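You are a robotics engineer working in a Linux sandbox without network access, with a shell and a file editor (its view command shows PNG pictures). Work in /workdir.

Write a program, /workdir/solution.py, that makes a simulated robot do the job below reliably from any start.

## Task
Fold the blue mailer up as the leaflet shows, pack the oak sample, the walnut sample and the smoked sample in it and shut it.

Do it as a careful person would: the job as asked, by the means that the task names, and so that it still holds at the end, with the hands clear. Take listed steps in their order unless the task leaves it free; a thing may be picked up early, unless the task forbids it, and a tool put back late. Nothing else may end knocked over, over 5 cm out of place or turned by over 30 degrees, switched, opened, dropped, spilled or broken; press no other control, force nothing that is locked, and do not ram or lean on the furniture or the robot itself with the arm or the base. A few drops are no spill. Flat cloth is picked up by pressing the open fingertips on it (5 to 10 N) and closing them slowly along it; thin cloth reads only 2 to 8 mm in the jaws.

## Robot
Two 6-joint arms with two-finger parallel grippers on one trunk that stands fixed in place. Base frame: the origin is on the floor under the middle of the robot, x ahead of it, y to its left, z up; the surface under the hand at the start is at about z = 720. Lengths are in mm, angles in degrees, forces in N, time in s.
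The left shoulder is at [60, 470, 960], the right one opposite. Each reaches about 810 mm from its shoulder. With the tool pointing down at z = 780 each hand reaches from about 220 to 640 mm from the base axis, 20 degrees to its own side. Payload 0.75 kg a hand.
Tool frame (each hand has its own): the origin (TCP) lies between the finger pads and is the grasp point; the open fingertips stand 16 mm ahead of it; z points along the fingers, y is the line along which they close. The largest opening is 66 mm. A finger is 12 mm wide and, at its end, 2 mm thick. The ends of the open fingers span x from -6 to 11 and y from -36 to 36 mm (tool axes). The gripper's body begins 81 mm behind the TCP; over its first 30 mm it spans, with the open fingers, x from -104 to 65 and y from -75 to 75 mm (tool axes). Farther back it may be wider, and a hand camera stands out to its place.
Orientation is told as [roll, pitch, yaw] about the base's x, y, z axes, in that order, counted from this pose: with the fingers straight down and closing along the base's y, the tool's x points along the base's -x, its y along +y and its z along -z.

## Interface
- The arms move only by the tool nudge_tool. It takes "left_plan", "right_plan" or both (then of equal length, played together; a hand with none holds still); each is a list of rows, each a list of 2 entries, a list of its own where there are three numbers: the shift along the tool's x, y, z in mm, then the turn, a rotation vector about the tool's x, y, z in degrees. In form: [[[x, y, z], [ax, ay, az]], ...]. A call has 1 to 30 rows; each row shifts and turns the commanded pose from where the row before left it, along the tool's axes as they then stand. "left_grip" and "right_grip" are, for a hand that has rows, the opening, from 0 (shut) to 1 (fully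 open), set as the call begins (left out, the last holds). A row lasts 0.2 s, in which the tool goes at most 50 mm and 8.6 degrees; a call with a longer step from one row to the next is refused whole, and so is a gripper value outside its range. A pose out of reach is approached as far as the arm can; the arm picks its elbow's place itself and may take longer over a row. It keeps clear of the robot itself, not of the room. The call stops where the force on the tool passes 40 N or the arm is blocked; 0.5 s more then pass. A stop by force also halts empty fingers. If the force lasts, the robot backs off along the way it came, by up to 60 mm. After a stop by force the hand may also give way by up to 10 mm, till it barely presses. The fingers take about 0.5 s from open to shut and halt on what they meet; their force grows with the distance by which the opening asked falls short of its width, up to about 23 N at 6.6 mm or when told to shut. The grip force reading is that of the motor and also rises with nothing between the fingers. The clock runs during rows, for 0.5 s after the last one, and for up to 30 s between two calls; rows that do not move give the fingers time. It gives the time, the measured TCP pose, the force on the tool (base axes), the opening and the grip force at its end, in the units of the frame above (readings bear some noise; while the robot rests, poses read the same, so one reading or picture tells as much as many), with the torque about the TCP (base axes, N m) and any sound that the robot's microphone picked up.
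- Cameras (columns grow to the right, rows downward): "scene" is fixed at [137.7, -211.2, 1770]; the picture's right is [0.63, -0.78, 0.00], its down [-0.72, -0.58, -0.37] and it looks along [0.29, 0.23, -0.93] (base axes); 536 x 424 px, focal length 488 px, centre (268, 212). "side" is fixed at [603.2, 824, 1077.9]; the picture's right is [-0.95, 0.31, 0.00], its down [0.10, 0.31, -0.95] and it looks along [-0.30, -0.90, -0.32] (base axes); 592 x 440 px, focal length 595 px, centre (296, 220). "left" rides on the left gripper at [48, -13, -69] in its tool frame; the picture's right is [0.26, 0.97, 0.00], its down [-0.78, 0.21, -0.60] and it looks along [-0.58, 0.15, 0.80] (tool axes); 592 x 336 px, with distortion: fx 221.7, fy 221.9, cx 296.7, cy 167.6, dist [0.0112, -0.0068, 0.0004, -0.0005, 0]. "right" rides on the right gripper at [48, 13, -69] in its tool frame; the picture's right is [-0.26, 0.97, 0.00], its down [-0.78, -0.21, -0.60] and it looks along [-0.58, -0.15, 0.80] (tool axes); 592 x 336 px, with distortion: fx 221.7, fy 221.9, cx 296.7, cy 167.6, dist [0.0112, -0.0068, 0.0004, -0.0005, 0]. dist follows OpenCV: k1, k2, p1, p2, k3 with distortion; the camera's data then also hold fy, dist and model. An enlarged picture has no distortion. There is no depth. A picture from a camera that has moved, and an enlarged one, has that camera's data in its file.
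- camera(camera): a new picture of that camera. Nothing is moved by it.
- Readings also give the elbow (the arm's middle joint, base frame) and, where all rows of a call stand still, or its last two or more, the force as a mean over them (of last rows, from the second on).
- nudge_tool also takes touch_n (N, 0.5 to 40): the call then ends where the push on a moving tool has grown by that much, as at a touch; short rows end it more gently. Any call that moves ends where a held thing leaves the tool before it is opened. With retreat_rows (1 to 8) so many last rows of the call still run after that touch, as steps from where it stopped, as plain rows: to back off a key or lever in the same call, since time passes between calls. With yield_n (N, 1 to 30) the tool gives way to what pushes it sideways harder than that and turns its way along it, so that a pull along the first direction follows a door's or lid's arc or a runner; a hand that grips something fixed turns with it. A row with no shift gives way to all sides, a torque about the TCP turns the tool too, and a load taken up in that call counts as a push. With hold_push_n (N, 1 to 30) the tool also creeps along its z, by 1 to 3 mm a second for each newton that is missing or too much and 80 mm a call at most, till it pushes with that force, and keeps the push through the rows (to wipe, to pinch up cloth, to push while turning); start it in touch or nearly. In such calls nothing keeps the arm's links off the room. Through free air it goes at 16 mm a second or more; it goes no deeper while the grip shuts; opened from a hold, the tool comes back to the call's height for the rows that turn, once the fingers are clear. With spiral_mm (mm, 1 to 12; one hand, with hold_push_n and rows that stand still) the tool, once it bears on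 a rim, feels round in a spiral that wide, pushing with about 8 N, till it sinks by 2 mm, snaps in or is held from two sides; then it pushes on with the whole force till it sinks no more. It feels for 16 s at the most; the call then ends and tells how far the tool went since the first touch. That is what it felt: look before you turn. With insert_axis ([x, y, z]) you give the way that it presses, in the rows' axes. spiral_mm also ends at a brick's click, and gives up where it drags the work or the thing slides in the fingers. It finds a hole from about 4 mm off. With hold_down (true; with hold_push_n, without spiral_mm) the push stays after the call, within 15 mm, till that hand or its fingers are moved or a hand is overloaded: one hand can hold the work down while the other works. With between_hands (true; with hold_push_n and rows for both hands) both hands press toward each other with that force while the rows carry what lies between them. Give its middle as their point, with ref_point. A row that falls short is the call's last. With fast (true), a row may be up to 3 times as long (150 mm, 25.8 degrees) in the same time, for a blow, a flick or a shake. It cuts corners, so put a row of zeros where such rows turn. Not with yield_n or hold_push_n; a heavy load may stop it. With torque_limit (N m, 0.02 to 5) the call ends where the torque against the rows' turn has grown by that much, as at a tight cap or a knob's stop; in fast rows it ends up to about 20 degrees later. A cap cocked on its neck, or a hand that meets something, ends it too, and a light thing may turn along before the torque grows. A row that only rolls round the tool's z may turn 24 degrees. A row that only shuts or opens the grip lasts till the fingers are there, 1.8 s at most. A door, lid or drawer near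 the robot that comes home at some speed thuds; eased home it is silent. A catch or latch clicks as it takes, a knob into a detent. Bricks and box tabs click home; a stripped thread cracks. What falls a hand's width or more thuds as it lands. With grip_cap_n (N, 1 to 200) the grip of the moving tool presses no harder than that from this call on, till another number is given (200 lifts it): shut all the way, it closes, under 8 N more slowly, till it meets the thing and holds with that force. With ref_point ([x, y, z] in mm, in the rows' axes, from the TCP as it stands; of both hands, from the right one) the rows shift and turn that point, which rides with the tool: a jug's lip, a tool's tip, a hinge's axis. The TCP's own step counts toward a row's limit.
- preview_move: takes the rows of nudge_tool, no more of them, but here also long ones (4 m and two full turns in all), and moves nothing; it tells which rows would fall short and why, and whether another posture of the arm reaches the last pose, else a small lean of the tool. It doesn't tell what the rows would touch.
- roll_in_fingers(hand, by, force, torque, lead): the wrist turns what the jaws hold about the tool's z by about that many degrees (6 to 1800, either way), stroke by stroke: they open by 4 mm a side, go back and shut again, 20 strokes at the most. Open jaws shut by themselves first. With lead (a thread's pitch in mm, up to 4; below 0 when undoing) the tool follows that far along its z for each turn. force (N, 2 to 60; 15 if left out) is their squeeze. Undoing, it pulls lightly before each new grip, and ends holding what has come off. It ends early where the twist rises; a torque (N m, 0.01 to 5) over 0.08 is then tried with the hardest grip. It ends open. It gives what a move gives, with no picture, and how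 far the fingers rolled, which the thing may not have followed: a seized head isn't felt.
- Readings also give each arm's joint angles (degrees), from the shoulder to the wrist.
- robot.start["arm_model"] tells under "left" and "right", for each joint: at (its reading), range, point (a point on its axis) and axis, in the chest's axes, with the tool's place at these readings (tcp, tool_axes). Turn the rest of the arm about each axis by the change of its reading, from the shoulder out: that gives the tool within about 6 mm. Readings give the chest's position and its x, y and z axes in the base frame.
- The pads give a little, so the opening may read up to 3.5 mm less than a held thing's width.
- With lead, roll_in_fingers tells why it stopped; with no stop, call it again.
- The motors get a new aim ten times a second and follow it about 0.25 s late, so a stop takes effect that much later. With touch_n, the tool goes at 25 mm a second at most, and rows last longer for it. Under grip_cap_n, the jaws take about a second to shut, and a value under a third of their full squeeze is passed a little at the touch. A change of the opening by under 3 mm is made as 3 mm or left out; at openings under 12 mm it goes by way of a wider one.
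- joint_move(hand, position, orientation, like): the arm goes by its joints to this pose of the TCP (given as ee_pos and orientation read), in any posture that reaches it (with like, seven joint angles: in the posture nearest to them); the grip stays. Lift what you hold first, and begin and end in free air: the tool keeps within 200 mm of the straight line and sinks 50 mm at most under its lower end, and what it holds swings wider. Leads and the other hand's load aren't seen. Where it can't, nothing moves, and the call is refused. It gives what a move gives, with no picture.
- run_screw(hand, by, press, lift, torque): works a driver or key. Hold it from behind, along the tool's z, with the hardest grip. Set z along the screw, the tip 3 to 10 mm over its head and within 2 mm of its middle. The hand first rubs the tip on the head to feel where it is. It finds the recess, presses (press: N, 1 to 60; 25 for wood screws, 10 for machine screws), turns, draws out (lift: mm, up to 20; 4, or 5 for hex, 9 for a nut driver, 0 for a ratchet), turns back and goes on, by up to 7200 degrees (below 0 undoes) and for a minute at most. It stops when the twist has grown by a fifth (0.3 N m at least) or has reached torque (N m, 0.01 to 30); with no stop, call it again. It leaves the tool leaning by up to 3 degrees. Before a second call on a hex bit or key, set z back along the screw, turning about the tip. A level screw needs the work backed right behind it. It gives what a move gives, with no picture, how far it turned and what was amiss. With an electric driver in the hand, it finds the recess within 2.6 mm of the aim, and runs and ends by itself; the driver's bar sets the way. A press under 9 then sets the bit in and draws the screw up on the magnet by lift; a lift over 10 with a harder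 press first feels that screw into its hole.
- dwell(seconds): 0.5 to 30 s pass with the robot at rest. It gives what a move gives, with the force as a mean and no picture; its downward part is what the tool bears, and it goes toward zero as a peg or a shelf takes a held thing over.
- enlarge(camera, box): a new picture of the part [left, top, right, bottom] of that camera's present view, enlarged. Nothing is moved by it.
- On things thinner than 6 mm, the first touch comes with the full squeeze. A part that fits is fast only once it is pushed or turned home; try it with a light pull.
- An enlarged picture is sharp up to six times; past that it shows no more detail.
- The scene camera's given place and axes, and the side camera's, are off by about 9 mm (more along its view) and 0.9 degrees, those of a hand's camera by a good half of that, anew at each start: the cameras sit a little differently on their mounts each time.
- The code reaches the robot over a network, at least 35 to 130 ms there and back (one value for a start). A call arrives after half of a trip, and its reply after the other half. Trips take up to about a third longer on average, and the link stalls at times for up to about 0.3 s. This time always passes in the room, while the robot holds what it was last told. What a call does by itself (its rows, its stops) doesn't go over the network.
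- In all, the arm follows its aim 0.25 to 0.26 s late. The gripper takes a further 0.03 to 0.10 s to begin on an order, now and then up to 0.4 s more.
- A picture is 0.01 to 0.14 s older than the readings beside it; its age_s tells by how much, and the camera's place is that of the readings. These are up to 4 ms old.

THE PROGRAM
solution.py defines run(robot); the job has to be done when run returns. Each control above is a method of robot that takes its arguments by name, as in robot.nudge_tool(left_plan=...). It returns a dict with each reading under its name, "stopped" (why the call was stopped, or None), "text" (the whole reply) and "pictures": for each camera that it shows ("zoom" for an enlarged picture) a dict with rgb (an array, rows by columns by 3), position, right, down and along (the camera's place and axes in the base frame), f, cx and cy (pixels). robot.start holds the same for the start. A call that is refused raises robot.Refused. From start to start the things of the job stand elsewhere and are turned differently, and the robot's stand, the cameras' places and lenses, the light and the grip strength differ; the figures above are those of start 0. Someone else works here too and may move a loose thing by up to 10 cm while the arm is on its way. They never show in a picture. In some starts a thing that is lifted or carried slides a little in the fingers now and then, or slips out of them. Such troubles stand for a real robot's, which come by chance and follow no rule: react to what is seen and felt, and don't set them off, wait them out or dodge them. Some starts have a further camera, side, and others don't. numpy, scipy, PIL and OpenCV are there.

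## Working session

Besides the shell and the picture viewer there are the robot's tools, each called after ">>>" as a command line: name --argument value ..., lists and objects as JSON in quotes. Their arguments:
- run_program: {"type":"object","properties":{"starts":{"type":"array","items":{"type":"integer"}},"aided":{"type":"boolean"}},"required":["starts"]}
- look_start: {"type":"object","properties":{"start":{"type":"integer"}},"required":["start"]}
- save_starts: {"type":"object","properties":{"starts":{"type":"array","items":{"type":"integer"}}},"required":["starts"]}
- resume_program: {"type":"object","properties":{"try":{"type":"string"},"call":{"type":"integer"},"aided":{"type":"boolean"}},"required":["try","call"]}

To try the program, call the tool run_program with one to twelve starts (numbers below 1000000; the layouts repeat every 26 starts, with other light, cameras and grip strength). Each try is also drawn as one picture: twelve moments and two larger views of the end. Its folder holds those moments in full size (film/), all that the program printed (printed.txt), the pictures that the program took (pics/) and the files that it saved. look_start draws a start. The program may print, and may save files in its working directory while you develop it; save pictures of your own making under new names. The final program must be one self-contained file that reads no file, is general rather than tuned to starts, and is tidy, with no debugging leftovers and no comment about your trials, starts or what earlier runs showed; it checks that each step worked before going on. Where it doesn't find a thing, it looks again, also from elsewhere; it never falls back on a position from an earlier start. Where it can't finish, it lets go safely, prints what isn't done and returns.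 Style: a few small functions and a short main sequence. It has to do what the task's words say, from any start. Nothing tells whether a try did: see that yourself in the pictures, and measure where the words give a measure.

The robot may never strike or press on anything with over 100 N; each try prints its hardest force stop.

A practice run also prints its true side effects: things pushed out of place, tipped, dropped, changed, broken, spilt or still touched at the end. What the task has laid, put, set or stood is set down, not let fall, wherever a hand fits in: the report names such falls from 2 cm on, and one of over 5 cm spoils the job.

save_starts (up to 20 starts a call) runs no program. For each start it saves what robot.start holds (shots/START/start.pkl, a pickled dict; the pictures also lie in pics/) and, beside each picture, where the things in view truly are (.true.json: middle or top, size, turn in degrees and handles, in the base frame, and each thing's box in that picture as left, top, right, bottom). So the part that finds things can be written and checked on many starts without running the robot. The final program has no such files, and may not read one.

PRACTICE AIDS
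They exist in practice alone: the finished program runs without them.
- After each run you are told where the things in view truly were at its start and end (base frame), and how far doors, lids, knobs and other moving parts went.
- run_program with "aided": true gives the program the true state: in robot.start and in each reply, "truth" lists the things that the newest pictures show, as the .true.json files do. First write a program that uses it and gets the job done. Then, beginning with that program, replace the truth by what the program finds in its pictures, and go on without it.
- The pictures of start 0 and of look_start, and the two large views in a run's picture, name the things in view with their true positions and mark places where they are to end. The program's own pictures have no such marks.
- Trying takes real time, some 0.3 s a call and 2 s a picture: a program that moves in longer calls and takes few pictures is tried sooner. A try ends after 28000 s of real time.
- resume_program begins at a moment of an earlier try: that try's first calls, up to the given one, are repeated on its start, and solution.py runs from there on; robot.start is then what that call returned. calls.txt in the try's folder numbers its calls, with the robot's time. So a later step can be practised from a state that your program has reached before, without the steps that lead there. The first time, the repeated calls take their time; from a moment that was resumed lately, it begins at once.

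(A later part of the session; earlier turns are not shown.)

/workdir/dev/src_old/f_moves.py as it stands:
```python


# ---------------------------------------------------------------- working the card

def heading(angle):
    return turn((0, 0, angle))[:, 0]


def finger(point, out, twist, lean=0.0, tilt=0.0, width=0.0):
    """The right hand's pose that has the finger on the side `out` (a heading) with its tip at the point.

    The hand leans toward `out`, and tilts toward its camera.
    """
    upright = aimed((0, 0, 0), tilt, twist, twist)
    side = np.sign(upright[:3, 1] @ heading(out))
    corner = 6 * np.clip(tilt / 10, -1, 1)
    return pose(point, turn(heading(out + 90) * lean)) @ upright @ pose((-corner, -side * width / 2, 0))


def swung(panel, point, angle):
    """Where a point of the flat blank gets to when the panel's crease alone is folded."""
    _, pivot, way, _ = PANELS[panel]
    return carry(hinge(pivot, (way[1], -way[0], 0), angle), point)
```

```bash
cd /workdir; cat src/c_card.py src/d_vision.py
```

```text
# ---------------------------------------------------------------- the mailer's shape

def across(half):
    """A whole outline from its right half."""
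    return half + [(-u, v) for u, v in half[::-1]]


def lengthwise(half):
    """A whole outline from its far half."""
    return [(u, -v) for u, v in half] + half[::-1]


def cut_panels():
    """name: (parent, a point of the crease, the way the panel lies from it, outline), all in the flat blank."""
    ear = [(85, 54.5), (128.7, 54.5), (132.3, 58), (132.3, 94.5), (107, 108.5), (85, 110.3)]
    wing = [(77, 115), (86.5, 116.5), (104, 126), (117, 139.6), (129.3, 157), (129.3, 188), (77, 206)]
    panels = {
        "floor": (None, (0, 0), (0, 1), across([(88.2, -51.5), (88.2, 51.5)])),
        "front": ("floor", (0, -51.5), (0, -1), across([(4, -103), (10.7, -112.8), (85, -112.8), (85, -51.5)])),
        "back": ("floor", (0, 51.5), (0, 1), across([(85, 51.5), (85, 112.4)])),
        "lid": ("back", (0, 112.4), (0, 1), across([(77, 112.4), (77, 212)])),
        "tuck": ("lid", (0, 212), (0, 1), across([(72.5, 212), (72.5, 249), (70, 259), (62.5, 266.5), (52.5, 269)])),
    }
    for hand, side in HANDS.items():
        for name, parent, crease, outline in (
                ("front ear", "front", 85, [(u, -v) for u, v in ear[::-1]]),
                ("back ear", "back", 85, ear),
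                ("wing", "lid", 77, wing),
                ("outer", "floor", 88.2, lengthwise([(88.2, 52), (149.3, 53)])),
                ("top", hand + " outer", 149.3, lengthwise([(149.3, 49.3), (156.1, 49)])),
                ("inner", hand + " top", 156.1, lengthwise([(156.1, 49), (215, 46)]))):
            panels[f"{hand} {name}"] = (parent, (side * crease, 0), (side, 0),
                                        [(side * u, v) for u, v in outline][::side])
    return {name: (parent, np.array([*point, CARD / 2]), np.array([*way, 0.0]), np.array(outline, float))
            for name, (parent, point, way, outline) in panels.items()}


PANELS = cut_panels()


def rim_samples(name, spacing=4.0):
    """Points round a panel's outline, their outward normals, and which of them lie on a cut edge."""
    outline, points, normals = PANELS[name][3], [], []
    for a, b in zip(outline, np.roll(outline, -1, axis=0)):
        count, way = int(np.linalg.norm(b - a) // spacing), unit(b - a)
        points += [(*(a + (b - a) * (step + 0.5) / count), 0) for step in range(count)]
        normals += [(way[1], -way[0], 0)] * count
    beyond = (np.array(points) + np.array(normals))[:, :2]
    joined = np.any([inside(outline, beyond) for *_, outline in PANELS.values()], axis=0)
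    return np.array(points), np.array(normals), ~joined


RIMS = {name: rim_samples(name) for name in PANELS}


def hanging_on(name, apart=()):
    """A panel and all that swing with it, but for those that hang on the panels named apart."""
    children = [child for child, (parent, *_) in PANELS.items() if parent == name and child not in apart]
    return [name] + [panel for child in children for panel in hanging_on(child, apart)]


class Mailer:
    """Where the mailer stands and how far each crease is folded."""

    def __init__(self, place, folds=None):
        self.place = place
        self.folds = dict.fromkeys(list(PANELS)[1:], 0.0) | (folds or {})

    def bent(self, folds):
        return Mailer(self.place, self.folds | folds)

    def frames(self):
        """For each panel, the matrix that takes points of the flat blank to the base frame."""
        frames = {"floor": self.place}
        for name, angle in self.folds.items():
            parent, point, way, _ = PANELS[name]
            frames[name] = frames[parent] @ hinge(point, (way[1], -way[0], 0), angle)
        return frames

    def covers(self, eye, points):
        """How far from the eye each ray through a point first meets card, as a share of the way to the point."""
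        nearest = np.full(len(points), np.inf)
        for name, frame in self.frames().items():
            start, ends = carry(inverse(frame), eye), carry(inverse(frame), points)
            share = ((CARD if start[2] > CARD / 2 else 0) - start[2]) / (ends[:, 2] - start[2] + 1e-9)
            hits = inside(PANELS[name][3], (start + share[:, None] * (ends - start))[:, :2])
            nearest = np.where(hits & (share > 0), np.minimum(nearest, share), nearest)
        return nearest

    def corners(self):
        """Each panel's outline in the base frame."""
        return [carry(frame, np.insert(PANELS[name][3], 2, CARD, axis=1)) for name, frame in self.frames().items()]


# ---------------------------------------------------------------- pictures

BEAM = block((0, 182), (-560, 560), (820, 880))         # the robot's own stand


def hand_hulls(width):
    """Convex parts of a hand, from its fingertips: the two fingers first."""
    fingers = [np.vstack([block((-6, 6), (0, 2), (0,)), block((-24, 25), (0, 27), (-50,)),
                          block((-30, 32), (3, 32), (-62, -97))]) * (1, side, 1) + (0, side * width / 2, 0)
               for side in (-1, 1)]
    return fingers + [block((-27, 27), (-75, 75), (-97, -122)), block((-30, 25), (-25, 25), (-122, -200)),
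                      block((-108, -30), (-24, 24), (-105, -165)), block((27, 63), (-25, 25), (-72, -115))]


def arm_hulls(arm):
    """Convex parts of a whole arm in the base frame."""
    points = arm.chain(arm.joints + arm.offset)[1]
    links = [np.vstack([points[a] + block(*[(-size, size)] * 3), points[b] + block(*[(-size, size)] * 3)])
             for a, b, size in ((1, 2, 70), (2, 3, 40), (3, 4, 32))]
    return [carry(arm.tip(), hull) for hull in hand_hulls(arm.width)] + links


def fill(hull):
    """Points all through a convex part."""
    shares = np.linspace(0, 1, 12)[:, None, None, None]
    return (hull[:, None] * shares + hull * (1 - shares)).reshape(-1, 3)


def level_grid(middle, half, step):
    """A square of points on a level plane: rows along y, columns along x."""
    steps = np.arange(-half, half + step / 2, step)
    return np.dstack(np.meshgrid(middle[0] + steps, middle[1] + steps, middle[2]))


class View:
    """A picture without distortion, with the true place of its camera and a mask of what the robot hides."""

    def __init__(self, picture, camera, hulls=(), margin=4):
        self.focal = np.array([picture["f"], picture.get("fy", picture["f"])])
        self.centre = np.array([picture["cx"], picture["cy"]]) - 0.5
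        self.camera = camera
        rgb = picture["rgb"]
        if "dist" in picture:
            matrix = np.array([[self.focal[0], 0, self.centre[0]], [0, self.focal[1], self.centre[1]], [0, 0, 1]])
            rgb = cv2.undistort(rgb, matrix, np.array(picture["dist"]))
        self.rgb = rgb.astype(np.float32)
        self.blue = 300 * (self.rgb[..., 2] - self.rgb[..., 0]) / (self.rgb[..., 2] + self.rgb[..., 0] + 40)
        self.hidden = np.ones(self.blue.shape, np.uint8)
        self.hidden[1:-1, 1:-1] = 0
        for hull in hulls:
            self.hide(hull)
        self.hidden = cv2.dilate(self.hidden, np.ones((2 * margin + 1,) * 2, np.uint8))

    def hide(self, hull):
        points = fill(hull)
        points = points[carry(inverse(self.camera), points)[:, 2] > 8]
        if len(points) > 2:
            cv2.fillConvexPoly(self.hidden, cv2.convexHull(self.pixels(points).astype(np.int32)), 1)

    def pixels(self, points, camera=None):
        local = carry(inverse(self.camera if camera is None else camera), points)
        return self.centre + self.focal * local[..., :2] / np.maximum(local[..., 2:], 1)

    def sample(self, image, pixels, outside=0):
        pixels = pixels.astype(np.float32)
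        return cv2.remap(image, pixels[..., 0], pixels[..., 1], cv2.INTER_LINEAR, borderValue=(outside,) * 4)

    def at(self, image, grid):
        """An image's values at a grid of points in the room, and which of these are seen."""
        pixels = self.pixels(grid)
        return self.sample(image, pixels), self.sample(self.hidden, pixels, 1) == 0

    def blueness(self):
        """From 0 for grey things to 1 for the card, whatever the light's colour."""
        blue = cv2.GaussianBlur(self.blue, (0, 0), 0.7)
        grey = np.clip(np.percentile(blue, 25), -24, 24)
        return np.clip((blue - grey - 15) / 24, 0, 1)


def finger_corners(view, arm):
    """The pixels of the open fingertips' inner corners on the camera's side, seen against the blue card."""
    blue = cv2.GaussianBlur(view.rgb[..., 2], (0, 0), 1)
    corners = []
    for side in (-1, 1):
        column, row = view.pixels(carry(arm.tip(), (6, side * arm.width / 2, 0))).astype(int)
        left, top = max(column - 75, 0), max(row - 75, 0)
        patch = blue[top:row + 75, left:column + 75].astype(np.uint8)
        labels, _ = ndimage.label(patch < cv2.threshold(patch, 0, 255, cv2.THRESH_OTSU)[0])
        rows, columns = np.nonzero(labels == np.bincount(labels.ravel(), minlength=2)[1:].argmax() + 1)
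        lead = -0.6 * side * columns - 0.8 * rows
        foremost = lead > lead.max() - 0.7
        corners.append((left + columns[foremost].mean(), top + rows[foremost].mean()))
    return np.array(corners)


# ---------------------------------------------------------------- seeing the mailer

class Edges:
    """Points of the panels' outlines that a view should show, matched to the edges of the blue in it."""

    def __init__(self, view, mailer, reach, names=PANELS):
        self.view, eye, frames = view, view.camera[:3, 3], mailer.frames()
        self.flat = {name: RIMS[name][0] + (0, 0, CARD * (carry(inverse(frames[name]), eye)[2] > CARD / 2))
                     for name in names}
        points = self.points(frames)
        normals = np.vstack([RIMS[name][1] @ frames[name][:3, :3].T for name in names])
        along = np.vstack([np.cross(RIMS[name][1], (0, 0, 1)) @ frames[name][:3, :3].T for name in names])
        pixels = view.pixels(points)
        way = view.pixels(points + along) - pixels
        self.normals = way[:, ::-1] * (1, -1) / (np.linalg.norm(way, axis=1, keepdims=True) + 1e-9)
        self.normals *= np.sign(((view.pixels(points + normals) - pixels) * self.normals).sum(axis=1, keepdims=True))
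        depth = carry(inverse(view.camera), points)[:, 2]
        self.scale = np.maximum(depth, 20) / view.focal[0]
        outward = (self.normals @ view.camera[:3, :2].T) * np.maximum(2 * self.scale, 4)[:, None]
        facing = (normals * (eye - points)).sum(axis=1) / np.linalg.norm(eye - points, axis=1)
        brown = np.concatenate([RIMS[name][2] for name in names]) & (CARD * facing > np.maximum(self.scale, 1))
        self.shown = ((depth > 25) & (np.linalg.norm(way, axis=1) * self.scale > 0.3)
                      & (view.sample(view.hidden, pixels[None], 1)[0] == 0)
                      & (mailer.covers(eye, points - 0.3 * normals) > 1 - 2.5 / np.maximum(depth, 25))
                      & (brown | np.isinf(mailer.covers(eye, points + outward))))
        offsets, strength = self.search(pixels, reach / self.scale)
        self.found = self.shown & (strength > 7)
        self.targets = pixels + offsets[:, None] * self.normals

    def points(self, frames):
        return np.vstack([carry(frames[name], flat) for name, flat in self.flat.items()])

    def search(self, pixels, reach):
        """Along each normal, how far off the blue falls most steeply, and how steeply."""
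        reach = np.clip(reach, 2, 60)[:, None]
        steps = np.arange(-reach.max() - 4, reach.max() + 4, 0.5)
        lines = pixels[:, None] + steps[:, None] * self.normals[:, None]
        fall = -2 * ndimage.gaussian_filter1d(self.view.sample(self.view.blue, lines), 2.5, axis=1, order=1)
        fall *= self.view.sample(self.view.hidden, lines, 1) == 0
        peaks = (fall > np.roll(fall, 1, axis=1)) & (fall >= np.roll(fall, -1, axis=1)) & (np.abs(steps) <= reach)
        best = (peaks * fall * np.exp(-0.5 * (steps / reach) ** 2)).argmax(axis=1).clip(1, len(steps) - 2)
        before, peak, after = (fall[np.arange(len(best)), best + step] for step in (-1, 0, 1))
        fine = np.clip((before - after) / (2 * (before - 2 * peak + after) - 1e-6), -1, 1)
        real = (before > 0) & (after > 0) & peaks[np.arange(len(best)), best]
        return steps[best] + 0.5 * fine, np.where(real, 2 * peak, 0)

    def misses(self, frames, camera=None, drift=(0, 0)):
        """How far, in mm, each matched point lies from its edge, if the picture has drifted by so many mm."""
        offsets = self.view.pixels(self.points(frames)[self.found], camera) - self.targets[self.found]
        return ((offsets * self.scale[self.found, None] + drift) * self.normals[self.found]).sum(axis=1)

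    def tally(self, frames, within=2.0):
        """How many points lie on an edge, and how many should."""
        return np.array([np.exp(-(self.misses(frames) / within) ** 4).sum(), self.shown.sum()])


def robust(misses, scale):
    return misses / (scale + np.abs(misses) / 2)


def shifted(matrix, change, pivot):
    """A pose shifted by change[:3] and turned about the pivot by change[3:]."""
    return pose(change[:3]) @ hinge(pivot, change[3:], 1) @ matrix


def locate_camera(view, mailer, pivot, slack):
    """Move a view's camera till it sees the mailer's outline where the picture has it. Tells how well it does."""
    first, change, frames = view.camera, np.zeros(6), mailer.frames()
    prior = np.repeat(slack, 3)
    for reach in np.geomspace(3 * slack[0], 2, 7):
        edges = Edges(view, mailer, reach)
        change = least_squares(lambda x: np.r_[robust(edges.misses(frames, shifted(first, x, pivot)), reach / 4),
                                               x / prior], change, max_nfev=8).x
        view.camera = shifted(first, change, pivot)
    matched, shown = Edges(view, mailer, 3).tally(frames)
    return matched / shown if matched > 40 else 0.0


def search_mailer(view, guess, distance, swing, step=4.0):
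    """The place, within a distance and a swing of the guess, where the mailer best covers the blue in a view."""
    eye, middle, half = view.camera[:3, 3], guess.place[:3, 3] + (0, 0, CARD), 80
    grid = level_grid(middle, step * (distance // step + half), step)
    blue, seen = view.at(view.blueness(), grid)
    evidence, best = ((2 * blue - 1) * seen).astype(np.float32), (-np.inf,)
    for yaw in yaw_of(guess.place) + np.arange(-swing, swing + 1, 3):
        shape = np.zeros((2 * half + 1,) * 2, np.float32)
        for corners in Mailer(flat_pose(*middle[:2], yaw), guess.folds).corners():
            cast = eye + (corners - eye) * (eye[2] - middle[2]) / (eye[2] - corners[:, 2:])
            cv2.fillPoly(shape, [np.round((cast - middle)[:, :2] / step + half).astype(np.int32)], 1)
        _, score, _, (column, row) = cv2.minMaxLoc(cv2.matchTemplate(evidence, shape, cv2.TM_CCORR))
        best = max(best, (score, *grid[row + half, column + half, :2], yaw))
    return Mailer(flat_pose(*best[1:]), guess.folds)


def refine(views, guess, names, reach, locked=()):
    """Fit the mailer's place and the creases of the named panels to their edges in the views."""
    creases = [name for name in names if name != "floor" and name not in locked]
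    start = np.r_[guess.place[:2, 3], yaw_of(guess.place), [guess.folds[name] for name in creases],
                  np.zeros(2 * len(views))]
    slack = np.r_[15, 15, 4, [3] * len(creases), [1.0] * 2 * len(views)]

    def mailer(x):
        return Mailer(flat_pose(*x[:3]), guess.folds | dict(zip(creases, x[3:])))

    def misses(x, edges, scale):
        frames, drifts = mailer(x).frames(), x[3 + len(creases):].reshape(-1, 2)
        return np.concatenate([0.5 * robust(own.misses(frames, drift=drift), scale)
                               for own, drift in zip(edges, drifts)] + [(x - start) / slack])

    best = start
    for near in np.geomspace(reach, 3, int(np.log(reach / 3) / 0.45) + 2):
        edges = [Edges(view, mailer(best), near, names) for view in views]
        best = least_squares(misses, best, max_nfev=5, x_scale=slack, args=(edges, near / 4)).x
    return mailer(best)


def tally(views, mailer, names=PANELS, within=2.5):
    """How many points of the named panels' outlines lie on an edge in the views, and how many should."""
    return sum(Edges(view, mailer, 1.5 * within, names).tally(mailer.frames(), within) for view in views)


def support(views, mailer, names=PANELS, within=2.5):
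    return tally(views, mailer, names, within) @ (1, -0.4)


def scan_crease(views, mailer, name, panels, low, high):
    """Fold a crease to the angle between low and high at which the given panels best meet the edges in the views."""
    _, pivot, way, _ = PANELS[name]
    radius = max(((PANELS[panel][3] - pivot[:2]) @ way[:2]).max() for panel in panels)
    angles = np.arange(low, min(high, 93) if name == "lid" else high, np.degrees(3.5 / max(radius, 50)))
    return mailer.bent({name: max(angles, key=lambda angle: support(views, mailer.bent({name: angle}), panels, 3)
                                  - 0.02 * abs(angle - mailer.folds[name]))})


def fit_mailer(views, guess, loose, locked, distance):
    """The mailer as the views show it; the first is from above. loose gives, for some creases, a span of angles."""
    steady = hanging_on("floor", loose)
    fits = []
    for start in (guess, search_mailer(views[0], guess, distance, distance / 4)):
        mailer = refine(views, start, steady, 10, locked)
        for name in (name for name in PANELS if name in loose):
            mailer = scan_crease(views, mailer, name, hanging_on(name, loose), *loose[name])
        fits.append(refine(views, mailer, list(PANELS), 7, locked))
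        matched, shown = tally(views, fits[-1])
        if matched > 0.85 * shown:
            break
    return max(fits, key=lambda fit: support(views, fit))


# ---------------------------------------------------------------- seeing the samples

# Each wood against the table: brightness, red over green and green over blue as logarithms, and their spread.
WOODS = {"oak": ((0.37, 0.07, 0.25), (0.13, 0.1, 0.18)),
         "walnut": ((-0.15, 0.32, 0.22), (0.2, 0.07, 0.09)),
         "smoked": ((-0.25, 0.12, 0.09), (0.2, 0.045, 0.05))}
SAMPLE = np.array([84.0, 40.0, 16.0])
LABEL = (19.5, 36, 23)                                  # its middle along the sample, its length and its width


def edge_field(view, grid):
    """At each point of a level grid, the way of the edge that is seen there, as a vector at twice its angle."""
    rgb, seen = view.at(cv2.GaussianBlur(view.rgb, (0, 0), 0.6), grid)
    step = grid[0, 1, 0] - grid[0, 0, 0]
    shades = cv2.GaussianBlur(np.log(rgb + 20), (0, 0), max(0.6, 1.2 / step))
    down, right = np.gradient(shades, axis=(0, 1)) / np.float32(max(step, 1.5) ** 0.5 * step ** 0.5)
    field = np.dstack([(right ** 2 - down ** 2).mean(axis=2), (2 * right * down).mean(axis=2)])
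    return field * (seen / ((right ** 2 + down ** 2).mean(axis=2) + 0.012 ** 2))[..., None], seen


def sample_pattern(yaw, step):
    """The edge field of a sample's top with its label, which counts for half as much."""
    half = int(52 / step)
    x, y, _ = (level_grid((0, 0, 0), half * step, step) @ turn((0, 0, yaw))).transpose(2, 0, 1)
    pattern = np.zeros(x.shape)
    for middle, length, width, weight in ((0, *SAMPLE[:2], 1), (*LABEL, 0.5)):
        along, aside = np.abs(x - middle) - length / 2, np.abs(y) - width / 2
        pattern += weight * (np.clip(1 - np.abs(along) / step, 0, 1) * (aside < -2) * 1.5
                             - np.clip(1 - np.abs(aside) / step, 0, 1) * (along < -2))
    return (pattern[..., None] * heading(2 * yaw)[:2] / np.abs(pattern).sum()).astype(np.float32)


def match_samples(view, middle, half, step, yaws):
    """Poses of sample tops on a level square, each with how well it fits (1 at most), the best first."""
    grid = level_grid(middle, half + int(52 / step) * step, step)
    field = edge_field(view, grid)[0].astype(np.float32)
    scores = np.array([cv2.matchTemplate(field, sample_pattern(yaw, step), cv2.TM_CCORR) for yaw in yaws])
    best, rim = scores.max(axis=0), int(52 / step)
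    peaks = np.argwhere((best == ndimage.maximum_filter(best, int(50 / step))) & (best > 0.3))
    return sorted(((best[row, column], flat_pose(*grid[row + rim, column + rim, :2],
                                                 yaws[scores[:, row, column].argmax()], middle[2]))
                   for row, column in peaks), key=lambda peak: -peak[0])


def wood_costs(view, top):
    """How unlike each wood a sample's top looks, against what lies round it."""
    wood, around = (np.log(np.median(view.at(view.rgb, carry(top, points)[None])[0][0], axis=0) + 5) for points in (
        block(range(-34, -5, 4), range(-12, 13, 4), (0,)), block(range(-60, 61, 6), (-36, 36), (0,))))
    red, green, blue = wood - around
    return np.array([0.5 * np.sum((((green, red - green, green - blue) - np.array(usual)) / spread) ** 2)
                     for usual, spread in WOODS.values()])


def find_samples(views, woods):
    """The tops of those of the named samples that the views show on the table."""
    matches = sorted(((score, top, view) for view in views for y in (-260, 260) for score, top in
                      match_samples(view, (430, y, TABLE + SAMPLE[2]), 260, 2.5, np.arange(0, 360, 7.5))
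                      if score > 0.5), key=lambda match: -match[0])
    tops, costs = [], []
    for score, top, view in matches:
        cost = wood_costs(view, top)[[list(WOODS).index(wood) for wood in woods]] - 25 * (score - 0.5)
        if cost.min() < 5 and all(gap(top, other)[0] > 42 for other in tops):
            tops.append(top)
            costs.append(np.minimum(cost, 5))
    pairs = zip(*linear_sum_assignment(np.reshape(costs, (-1, len(woods)))))
    return {woods[column]: tops[row] for row, column in pairs if costs[row][column] < 5}


def measure_sample(view, top, distance):
    """The exact pose of a sample's top that lies within a distance of the given one, or None."""
    matches = [match for score, match in match_samples(view, top[:3, 3], distance, 2.5, np.arange(0, 360, 7.5))
               if score > 0.5]
    if not matches:
        return None
    rough = min(matches, key=lambda match: gap(match, top)[0])
    fine = match_samples(view, rough[:3, 3], 5, 1.0, yaw_of(rough) + np.arange(-6, 6.1, 1.5))
    return fine[0][1] if fine else rough


def bare_room(views, grid):
    """For each point of a grid on the table, how far round it the views show the table to be bare."""
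    bare = np.zeros(grid.shape[:2], bool)
    for view in views:
        field, seen = edge_field(view, grid)
        bare |= ndimage.binary_erosion(seen & (np.linalg.norm(field, axis=2) < 0.75), iterations=3)
    return ndimage.distance_transform_edt(bare) * (grid[0, 1, 0] - grid[0, 0, 0])
```

```bash
cd /workdir; cat src/e_eyes.py src/f_moves.py src/i_main.py
```

```text
# ---------------------------------------------------------------- knowing where things are

class Eyes:
    """Calibrates the arms and cameras on the mailer, and keeps track of it."""

    def __init__(self, rig):
        self.rig = rig
        picture = rig.robot.start["pictures"]["scene"]
        self.scene = View(picture, camera_pose(picture))
        self.mailer = Mailer(flat_pose(350, 0, -90))
        self.sightings = []
        self.locked = set()                             # creases that can no longer move

    def view(self, camera, box=None):
        picture = self.rig.picture(camera, box)
        arms = self.rig.arms
        hulls = [BEAM] + [hull for arm in arms.values() if arm.name != camera for hull in arm_hulls(arm)]
        if camera == "scene":
            return View(picture, self.scene.camera, hulls, margin=int(picture["f"] / 90))
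        arm = arms[camera]
        return View(picture, arm.tip() @ inverse(TIP) @ arm.mount, hulls + arm_hulls(arm)[:2])

    def overview(self, mailers, margin):
        """The scene camera's view, enlarged round the given mailers and a margin."""
        corners = np.vstack([corners for mailer in mailers for corners in mailer.corners()])
        pixels = self.scene.pixels(corners[:, None] + block(*[(-margin, margin)] * 2, (0,))).reshape(-1, 2)
        box = np.clip([pixels.min(axis=0), pixels.max(axis=0)], 0, self.scene.blue.shape[::-1])
        return self.view("scene", box.ravel().round())

    def find_blank(self):
        """Search the whole table for the flat blank. Gives the view that shows it, or None."""
        view = self.view("scene")
        rough = search_mailer(view, Mailer(flat_pose(350, 0, -90)), 360, 180)
        self.mailer = Mailer(refine([view], rough, list(PANELS), 12).place)
        matched, shown = tally([view], self.mailer, within=5)
        return view if matched > max(60, 0.6 * shown) else None

    def find_fingertips(self, name):
        """Measure where the open fingertips stand before the hand's camera."""
        arm = self.rig.arms[name]
        view = self.view(name, (166, 36, 426, 186))
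        pixels = finger_corners(view, arm)
        corners = carry(TIP, [(6, side * arm.width / 2, 0) for side in (-1, 1)])
        centre = corners.mean(axis=0)

        def misses(change):
            seen = view.pixels(corners, shifted(arm.mount, change, centre))
            return np.r_[(seen - pixels).ravel(), change[:3] / 20, change[3:]]

        fit = least_squares(misses, np.zeros(6))
        if np.linalg.norm(fit.x[:3]) > 28 or np.abs(fit.fun).max() > 3:
            return False
        arm.mount = shifted(arm.mount, fit.x, centre)
        self.calibrate()
        return True

    def sight(self, name):
        """Note where a hand truly stands over the flat blank, for the calibration."""
        arm, view, slack = self.rig.arms[name], self.view(name), (5, 2)
        if not any(sighting[0] == name for sighting in self.sightings):
            view.camera = self.mailer.place @ inverse(search_mailer(view, self.mailer, 80, 12).place) @ view.camera
            slack = (12, 4)
        if locate_camera(view, self.mailer, arm.tip()[:3, 3], slack) < 0.7:
            return False
        self.sightings.append((name, arm.joints.copy(), inverse(self.mailer.place) @ view.camera))
        self.calibrate()
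        return True

    def calibrate(self):
        """Fit the joints' offsets and the blank's place to all sightings. Tells how far off the fingertips remain."""
        arms, place = self.rig.arms, self.mailer.place
        start = np.array([*place[:2, 3], yaw_of(place)])

        def misses(x):
            offsets = dict(zip(arms, x[3:].reshape(2, 6)))
            result = [(x[:3] - start) / (8, 8, 2), x[3:] / np.tile((1.5, 0.5, 0.5, 3, 3, 3), 2)]
            for name, joints, seen in self.sightings:
                model = arms[name].chain(joints + offsets[name])[0] @ TIP
                actual = flat_pose(*x[:3]) @ seen @ inverse(arms[name].mount) @ TIP
                result += [(actual[:3, 3] - model[:3, 3]) / 0.7, turn_vector(actual[:3, :3] @ model[:3, :3].T) / 0.5]
            return np.concatenate(result)

        fit = least_squares(misses, np.r_[start, np.ravel([arm.offset for arm in arms.values()])], loss="soft_l1")
        self.mailer.place = flat_pose(*fit.x[:3])
        for arm, offset in zip(arms.values(), fit.x[3:].reshape(2, 6)):
            arm.offset = offset
        return 0.7 * np.linalg.norm(fit.fun[15:].reshape(-1, 6)[:, :3], axis=1)

    def follow(self, views, guess, loose, distance):
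        """Take the mailer to be as the views show it, if they show it and its first loose crease well."""
        mailer = fit_mailer(views, guess, loose, self.locked, distance)
        matched, shown = tally(views, mailer)
        if matched < max(50, 0.6 * shown):
            return False
        for rank, name in enumerate(loose):
            matched, shown = tally(views, mailer, hanging_on(name, loose))
            if matched < (0.4 * shown - 3 if rank else max(6, 0.4 * shown)):
                return False
        self.mailer = mailer
        return True

    def lock(self, folds):
        self.mailer = self.mailer.bent(folds)
        self.locked |= set(folds)


# ---------------------------------------------------------------- a hand at work

NEAR = flat_pose(312, -10, -90)                         # where the blank's far edge is in reach
FAR = flat_pose(396, -5, -90)                           # where its near edge is clear of the robot's stand
BENCH = flat_pose(375, -5, -90)                         # where the mailer stands for the rest of the work
STILL = (0, 0, 0)


def aimed(position, lean=0.0, toward=0.0, twist=0.0):
    """A fingertip pose in the mailer's frame, for the right hand.

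    Upright and untwisted, the fingers close along v with the camera on the right. The hand then leans by
    `lean` in the direction `toward` (0: right, 90: toward the lid).
    """
    return pose(position, turn(heading(toward + 90) * lean) @ turn((0, 0, twist)) @ np.diag([1.0, -1, -1]))


def finger(point, out, twist, lean=0.0, tilt=0.0, width=0.0):
    """The right hand's pose that has the finger on the side `out` (a heading) with its tip at the point.

    The hand leans toward `out`, and tilts toward its camera.
    """
    upright = aimed((0, 0, 0), tilt, twist, twist)
    side = np.sign(upright[:3, 1] @ heading(out))
    corner = 6 * np.clip(tilt / 10, -1, 1)
    return pose(point, turn(heading(out + 90) * lean)) @ upright @ pose((-corner, -side * width / 2, 0))


def swung(panel, point, angle):
    """Where a point of the flat blank gets to when the panel's crease alone is folded."""
    _, pivot, way, _ = PANELS[panel]
    return carry(hinge(pivot, (way[1], -way[0], 0), angle), point)


def cos(angle):
    return np.cos(np.radians(angle))


def sin(angle):
    return np.sin(np.radians(angle))


HOME = aimed((260, -20, 160), 15)
VIEWPOINTS = [HOME, aimed((190, -80, 190), 12, -45, -45), aimed((210, 70, 200), 15, 20, 30)]


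class Hand:
    """One hand. Poses and forces are given in the mailer's frame as for the right hand, and mirrored for the left."""

    def __init__(self, name, eyes):
        self.name, self.eyes, self.rig, self.arm = name, eyes, eyes.rig, eyes.rig.arms[name]
        self.other = None

    @property
    def folds(self):
        return self.eyes.mailer.folds

    def frame(self, panel, folds=None):
        """What takes a panel's points from the flat blank to the mailer's frame, with some creases folded anew."""
        return Mailer(np.eye(4), self.folds | (folds or {})).frames()[panel]

    def mirrored(self, matrix):
        side = HANDS[self.name]
        return np.diag([side, 1, 1, 1]) @ matrix @ np.diag([1, side, 1, 1])

    def placed(self, matrix, place=None):
        return (self.eyes.mailer.place if place is None else place) @ self.mirrored(matrix)

    def force(self, push):
        return (np.array(push, float) * (HANDS[self.name], 1, 1)) @ self.eyes.mailer.place[:3, :3].T

    def at(self):
        return self.mirrored(inverse(self.eyes.mailer.place) @ self.arm.tip())

    def go(self, path, speed=20, push=None, width=None):
        """Go through poses along straight lines."""
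        self.rig.move({self.name: self.placed(np.array(path))}, speed, None if width is None else {self.name: width},
                      None if push is None else {self.name: self.force(push)})

    def sweep(self, pose_at, start, end, speed=10, push_at=lambda angle: STILL, step=10):
        """Follow a crease from one angle to another."""
        angles = np.linspace(start, end, int(abs(end - start) / step) + 2)[1:]
        self.go([pose_at(angle) for angle in angles], speed, [push_at(angle) for angle in angles])

    def fly(self, matrix, width=None, place=None):
        self.rig.travel({self.name: self.placed(matrix, place)}, None if width is None else {self.name: width})

    def press(self, push):
        self.rig.press(self.name, self.force(push))

    def insist(self, way, most):
        self.rig.insist(self.name, self.force(unit(way)), most)

    def grip(self, width, rows=4, **options):
        self.rig.grip({self.name: width}, rows, **options)

    def settle(self, within=1.2):
        self.rig.settle(self.name, within=within)

    def wait(self, seconds=5):
        """Keep still: card takes a fold better the longer it is held."""
        self.rig.take(self.rig.robot.dwell(seconds=seconds))

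    def back_off(self, distance, height):
        """Stop pushing, draw back along the fingers and then go up."""
        self.press(STILL)
        drawn = self.arm.aim() @ pose((0, 0, -distance))
        self.rig.move({self.name: [drawn, shift(drawn, z=max(TABLE + height - drawn[2, 3], 0))]}, 12)

    def home(self):
        self.fly(HOME, OPENING, BENCH)
        self.arm.resync()

    def withdraw(self):
        """Let go and get clear, wherever the hand is."""
        self.press(STILL)
        self.grip(min(self.arm.width + 12, OPENING), grip_cap_n=200)
        self.back_off(70, 90)
        here = self.at()
        if here[0, 3] < 200:
            self.go(shift(here, x=200 - here[0, 3]))
        self.home()

    def look(self, expected=None, spread=20):
        """Find the mailer again; expected gives the angles that some creases should now have."""
        eyes, expected = self.eyes, expected or {}
        guess, views = eyes.mailer.bent(expected), []
        loose = {name: (min(angle, self.folds[name]) - spread, max(angle, self.folds[name]) + spread)
                 for name, angle in expected.items()}
        for viewpoint, distance in zip(VIEWPOINTS, (40, 160, 160)):
            if gap(self.arm.aim(), self.placed(viewpoint, BENCH))[0] > 1 or self.arm.width < OPENING - 3:
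                self.fly(viewpoint, OPENING, BENCH)
            views = [eyes.overview([eyes.mailer, guess], distance), eyes.view(self.name)] + views[1:]
            if eyes.follow(views, guess, loose, distance):
                return
        raise Trouble("the mailer cannot be made out")

    def attempt(self, action, *arguments):
        """Do something; if the robot stops over it, get clear. Tells whether it ran through."""
        held = self.other.arm.aim(), self.other.arm.push
        try:
            action(self, *arguments)
            return True
        except Trouble as trouble:
            print(f"{action.__name__.replace('_', ' ')}: {trouble}")
            self.rig.move({self.other.name: held[0]}, 5, pushes={self.other.name: held[1]})
            self.withdraw()
            return False

    def fold(self, action, expected, least, tries=4):
        """Repeat an action, which is told how often it has failed, till the first expected crease rests folded."""
        crease = next(iter(expected))
        for failures in range(tries):
            if self.folds[crease] < least:
                self.attempt(action, failures)
                self.look(expected)
        if self.folds[crease] < least:
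            raise Trouble(f"the {crease} rests at {self.folds[crease]:.0f} degrees")


def both_fly(hands, matrix):
    hands[0].rig.travel({hand.name: hand.placed(matrix, BENCH) for hand in hands},
                        {hand.name: OPENING for hand in hands})


# ---------------------------------------------------------------- calibrating

SIGHTS = [aimed((40, 10, 55), twist=-45), aimed((100, 30, 70)), aimed((110, 30, 70), 30), aimed((150, 20, 70), 45),
          aimed((110, 30, 80), 30, 0, -60), aimed((80, 30, 90), 20, 60, -80), aimed((60, 0, 70), twist=-90),
          aimed((70, 20, 80), 10, 0, 50)]
ASIDE = aimed((330, -20, 220), 10)


def find_blank(hands):
    """The scene camera's view of the blank, with the arms out of its way."""
    for aside in (ASIDE, aimed((420, -80, 300), 10), aimed((300, 90, 120), 20)):
        both_fly(hands, aside)
        view = hands[0].eyes.find_blank()
        if view:
            return view
    raise Trouble("the blank is not in sight")


def find_fingertips(hand):
    """Show the fingertips to their camera, before the blue of the blank."""
    for lean, u, v, twist in product((10, 30), (40, 0, 100, 160), (10, 50, 90, -20), (-90, 0)):
        over = aimed((u, v, 50), lean, 0, twist)
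        tip = hand.placed(over)
        eye, around = (tip @ inverse(TIP) @ hand.arm.mount)[:3, 3], carry(tip, block((-6, 16), (-46, 46), (0,)))
        backed = np.isfinite(hand.eyes.mailer.covers(eye, around)).all()
        if backed and tip[0, 3] > 285 and hand.arm.reaches(tip):
            hand.fly(over)
            if hand.eyes.find_fingertips(hand.name):
                return True
    return False


def sight_blank(hand):
    """Look at the blank from many postures. Tells whether enough of them showed it."""
    x, y = hand.eyes.mailer.place[:2, 3]
    place, seen = flat_pose(np.clip(x + 10, 325, 345), np.clip(y, -45, 45), -90), 0
    for height in (130, 180):
        hand.fly(aimed((60, 10, height), twist=-45), OPENING, place)
        if hand.eyes.sight(hand.name):
            if find_fingertips(hand):
                for sight in SIGHTS:
                    hand.fly(sight, place=place)
                    hand.settle(3)
                    seen += hand.eyes.sight(hand.name)
            break
    hand.fly(ASIDE, place=BENCH)
    return seen >= 5


def calibrate(left, right):
    """Find out where the fingertips and the cameras truly are, with the flat blank as the gauge."""
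    eyes = left.eyes
    for _ in range(4):
        find_blank((left, right))
        first, eyes.sightings = eyes.mailer.place, []
        if sight_blank(left) and sight_blank(right) and np.median(eyes.calibrate()) < 2:
            place = eyes.mailer.place
            view = find_blank((left, right))
            distance, angle = gap(first, eyes.mailer.place)
            if distance < 2.5 and angle < 0.8:
                view.camera = place @ inverse(eyes.mailer.place) @ view.camera
                eyes.mailer, eyes.scene = Mailer(place), view
                view = eyes.overview([eyes.mailer], 30)
                if locate_camera(view, eyes.mailer, place[:3, 3], (10, 1.2)) > 0.6:
                    eyes.scene.camera = view.camera
                    return
    raise Trouble("the arms cannot be calibrated on the blank")


# ---------------------------------------------------------------- the job

STEPS = [
    ("finding the blank", calibrate),
    ("making room", clear_the_bench),
    ("raising the back wall", raise_back),
    ("raising the front wall", raise_front),
    ("creasing them", crease_walls),
    ("folding the ears in", fold_ears),
    ("making the side walls", fold_sides),
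    *((f"packing the {wood} sample", partial(pack, wood=wood)) for wood in WOODS),
    ("bending the tuck flap and the wings", bend_flaps),
    ("shutting the lid", shut_lid),
]


def run(robot):
    eyes = Eyes(Rig(robot))
    left, right = Hand("left", eyes), Hand("right", eyes)
    left.other, right.other = right, left
    for number, (_, step) in enumerate(STEPS):
        try:
            step(left, right)
        except (Trouble, robot.Refused) as trouble:
            for hand in (right, left):
                with suppress(Trouble, robot.Refused):
                    hand.withdraw()
            print(f"Stopped, because {trouble}. Not done:", "; ".join(name for name, _ in STEPS[number:]))
            return
    print("The mailer is folded, packed and shut.")
```

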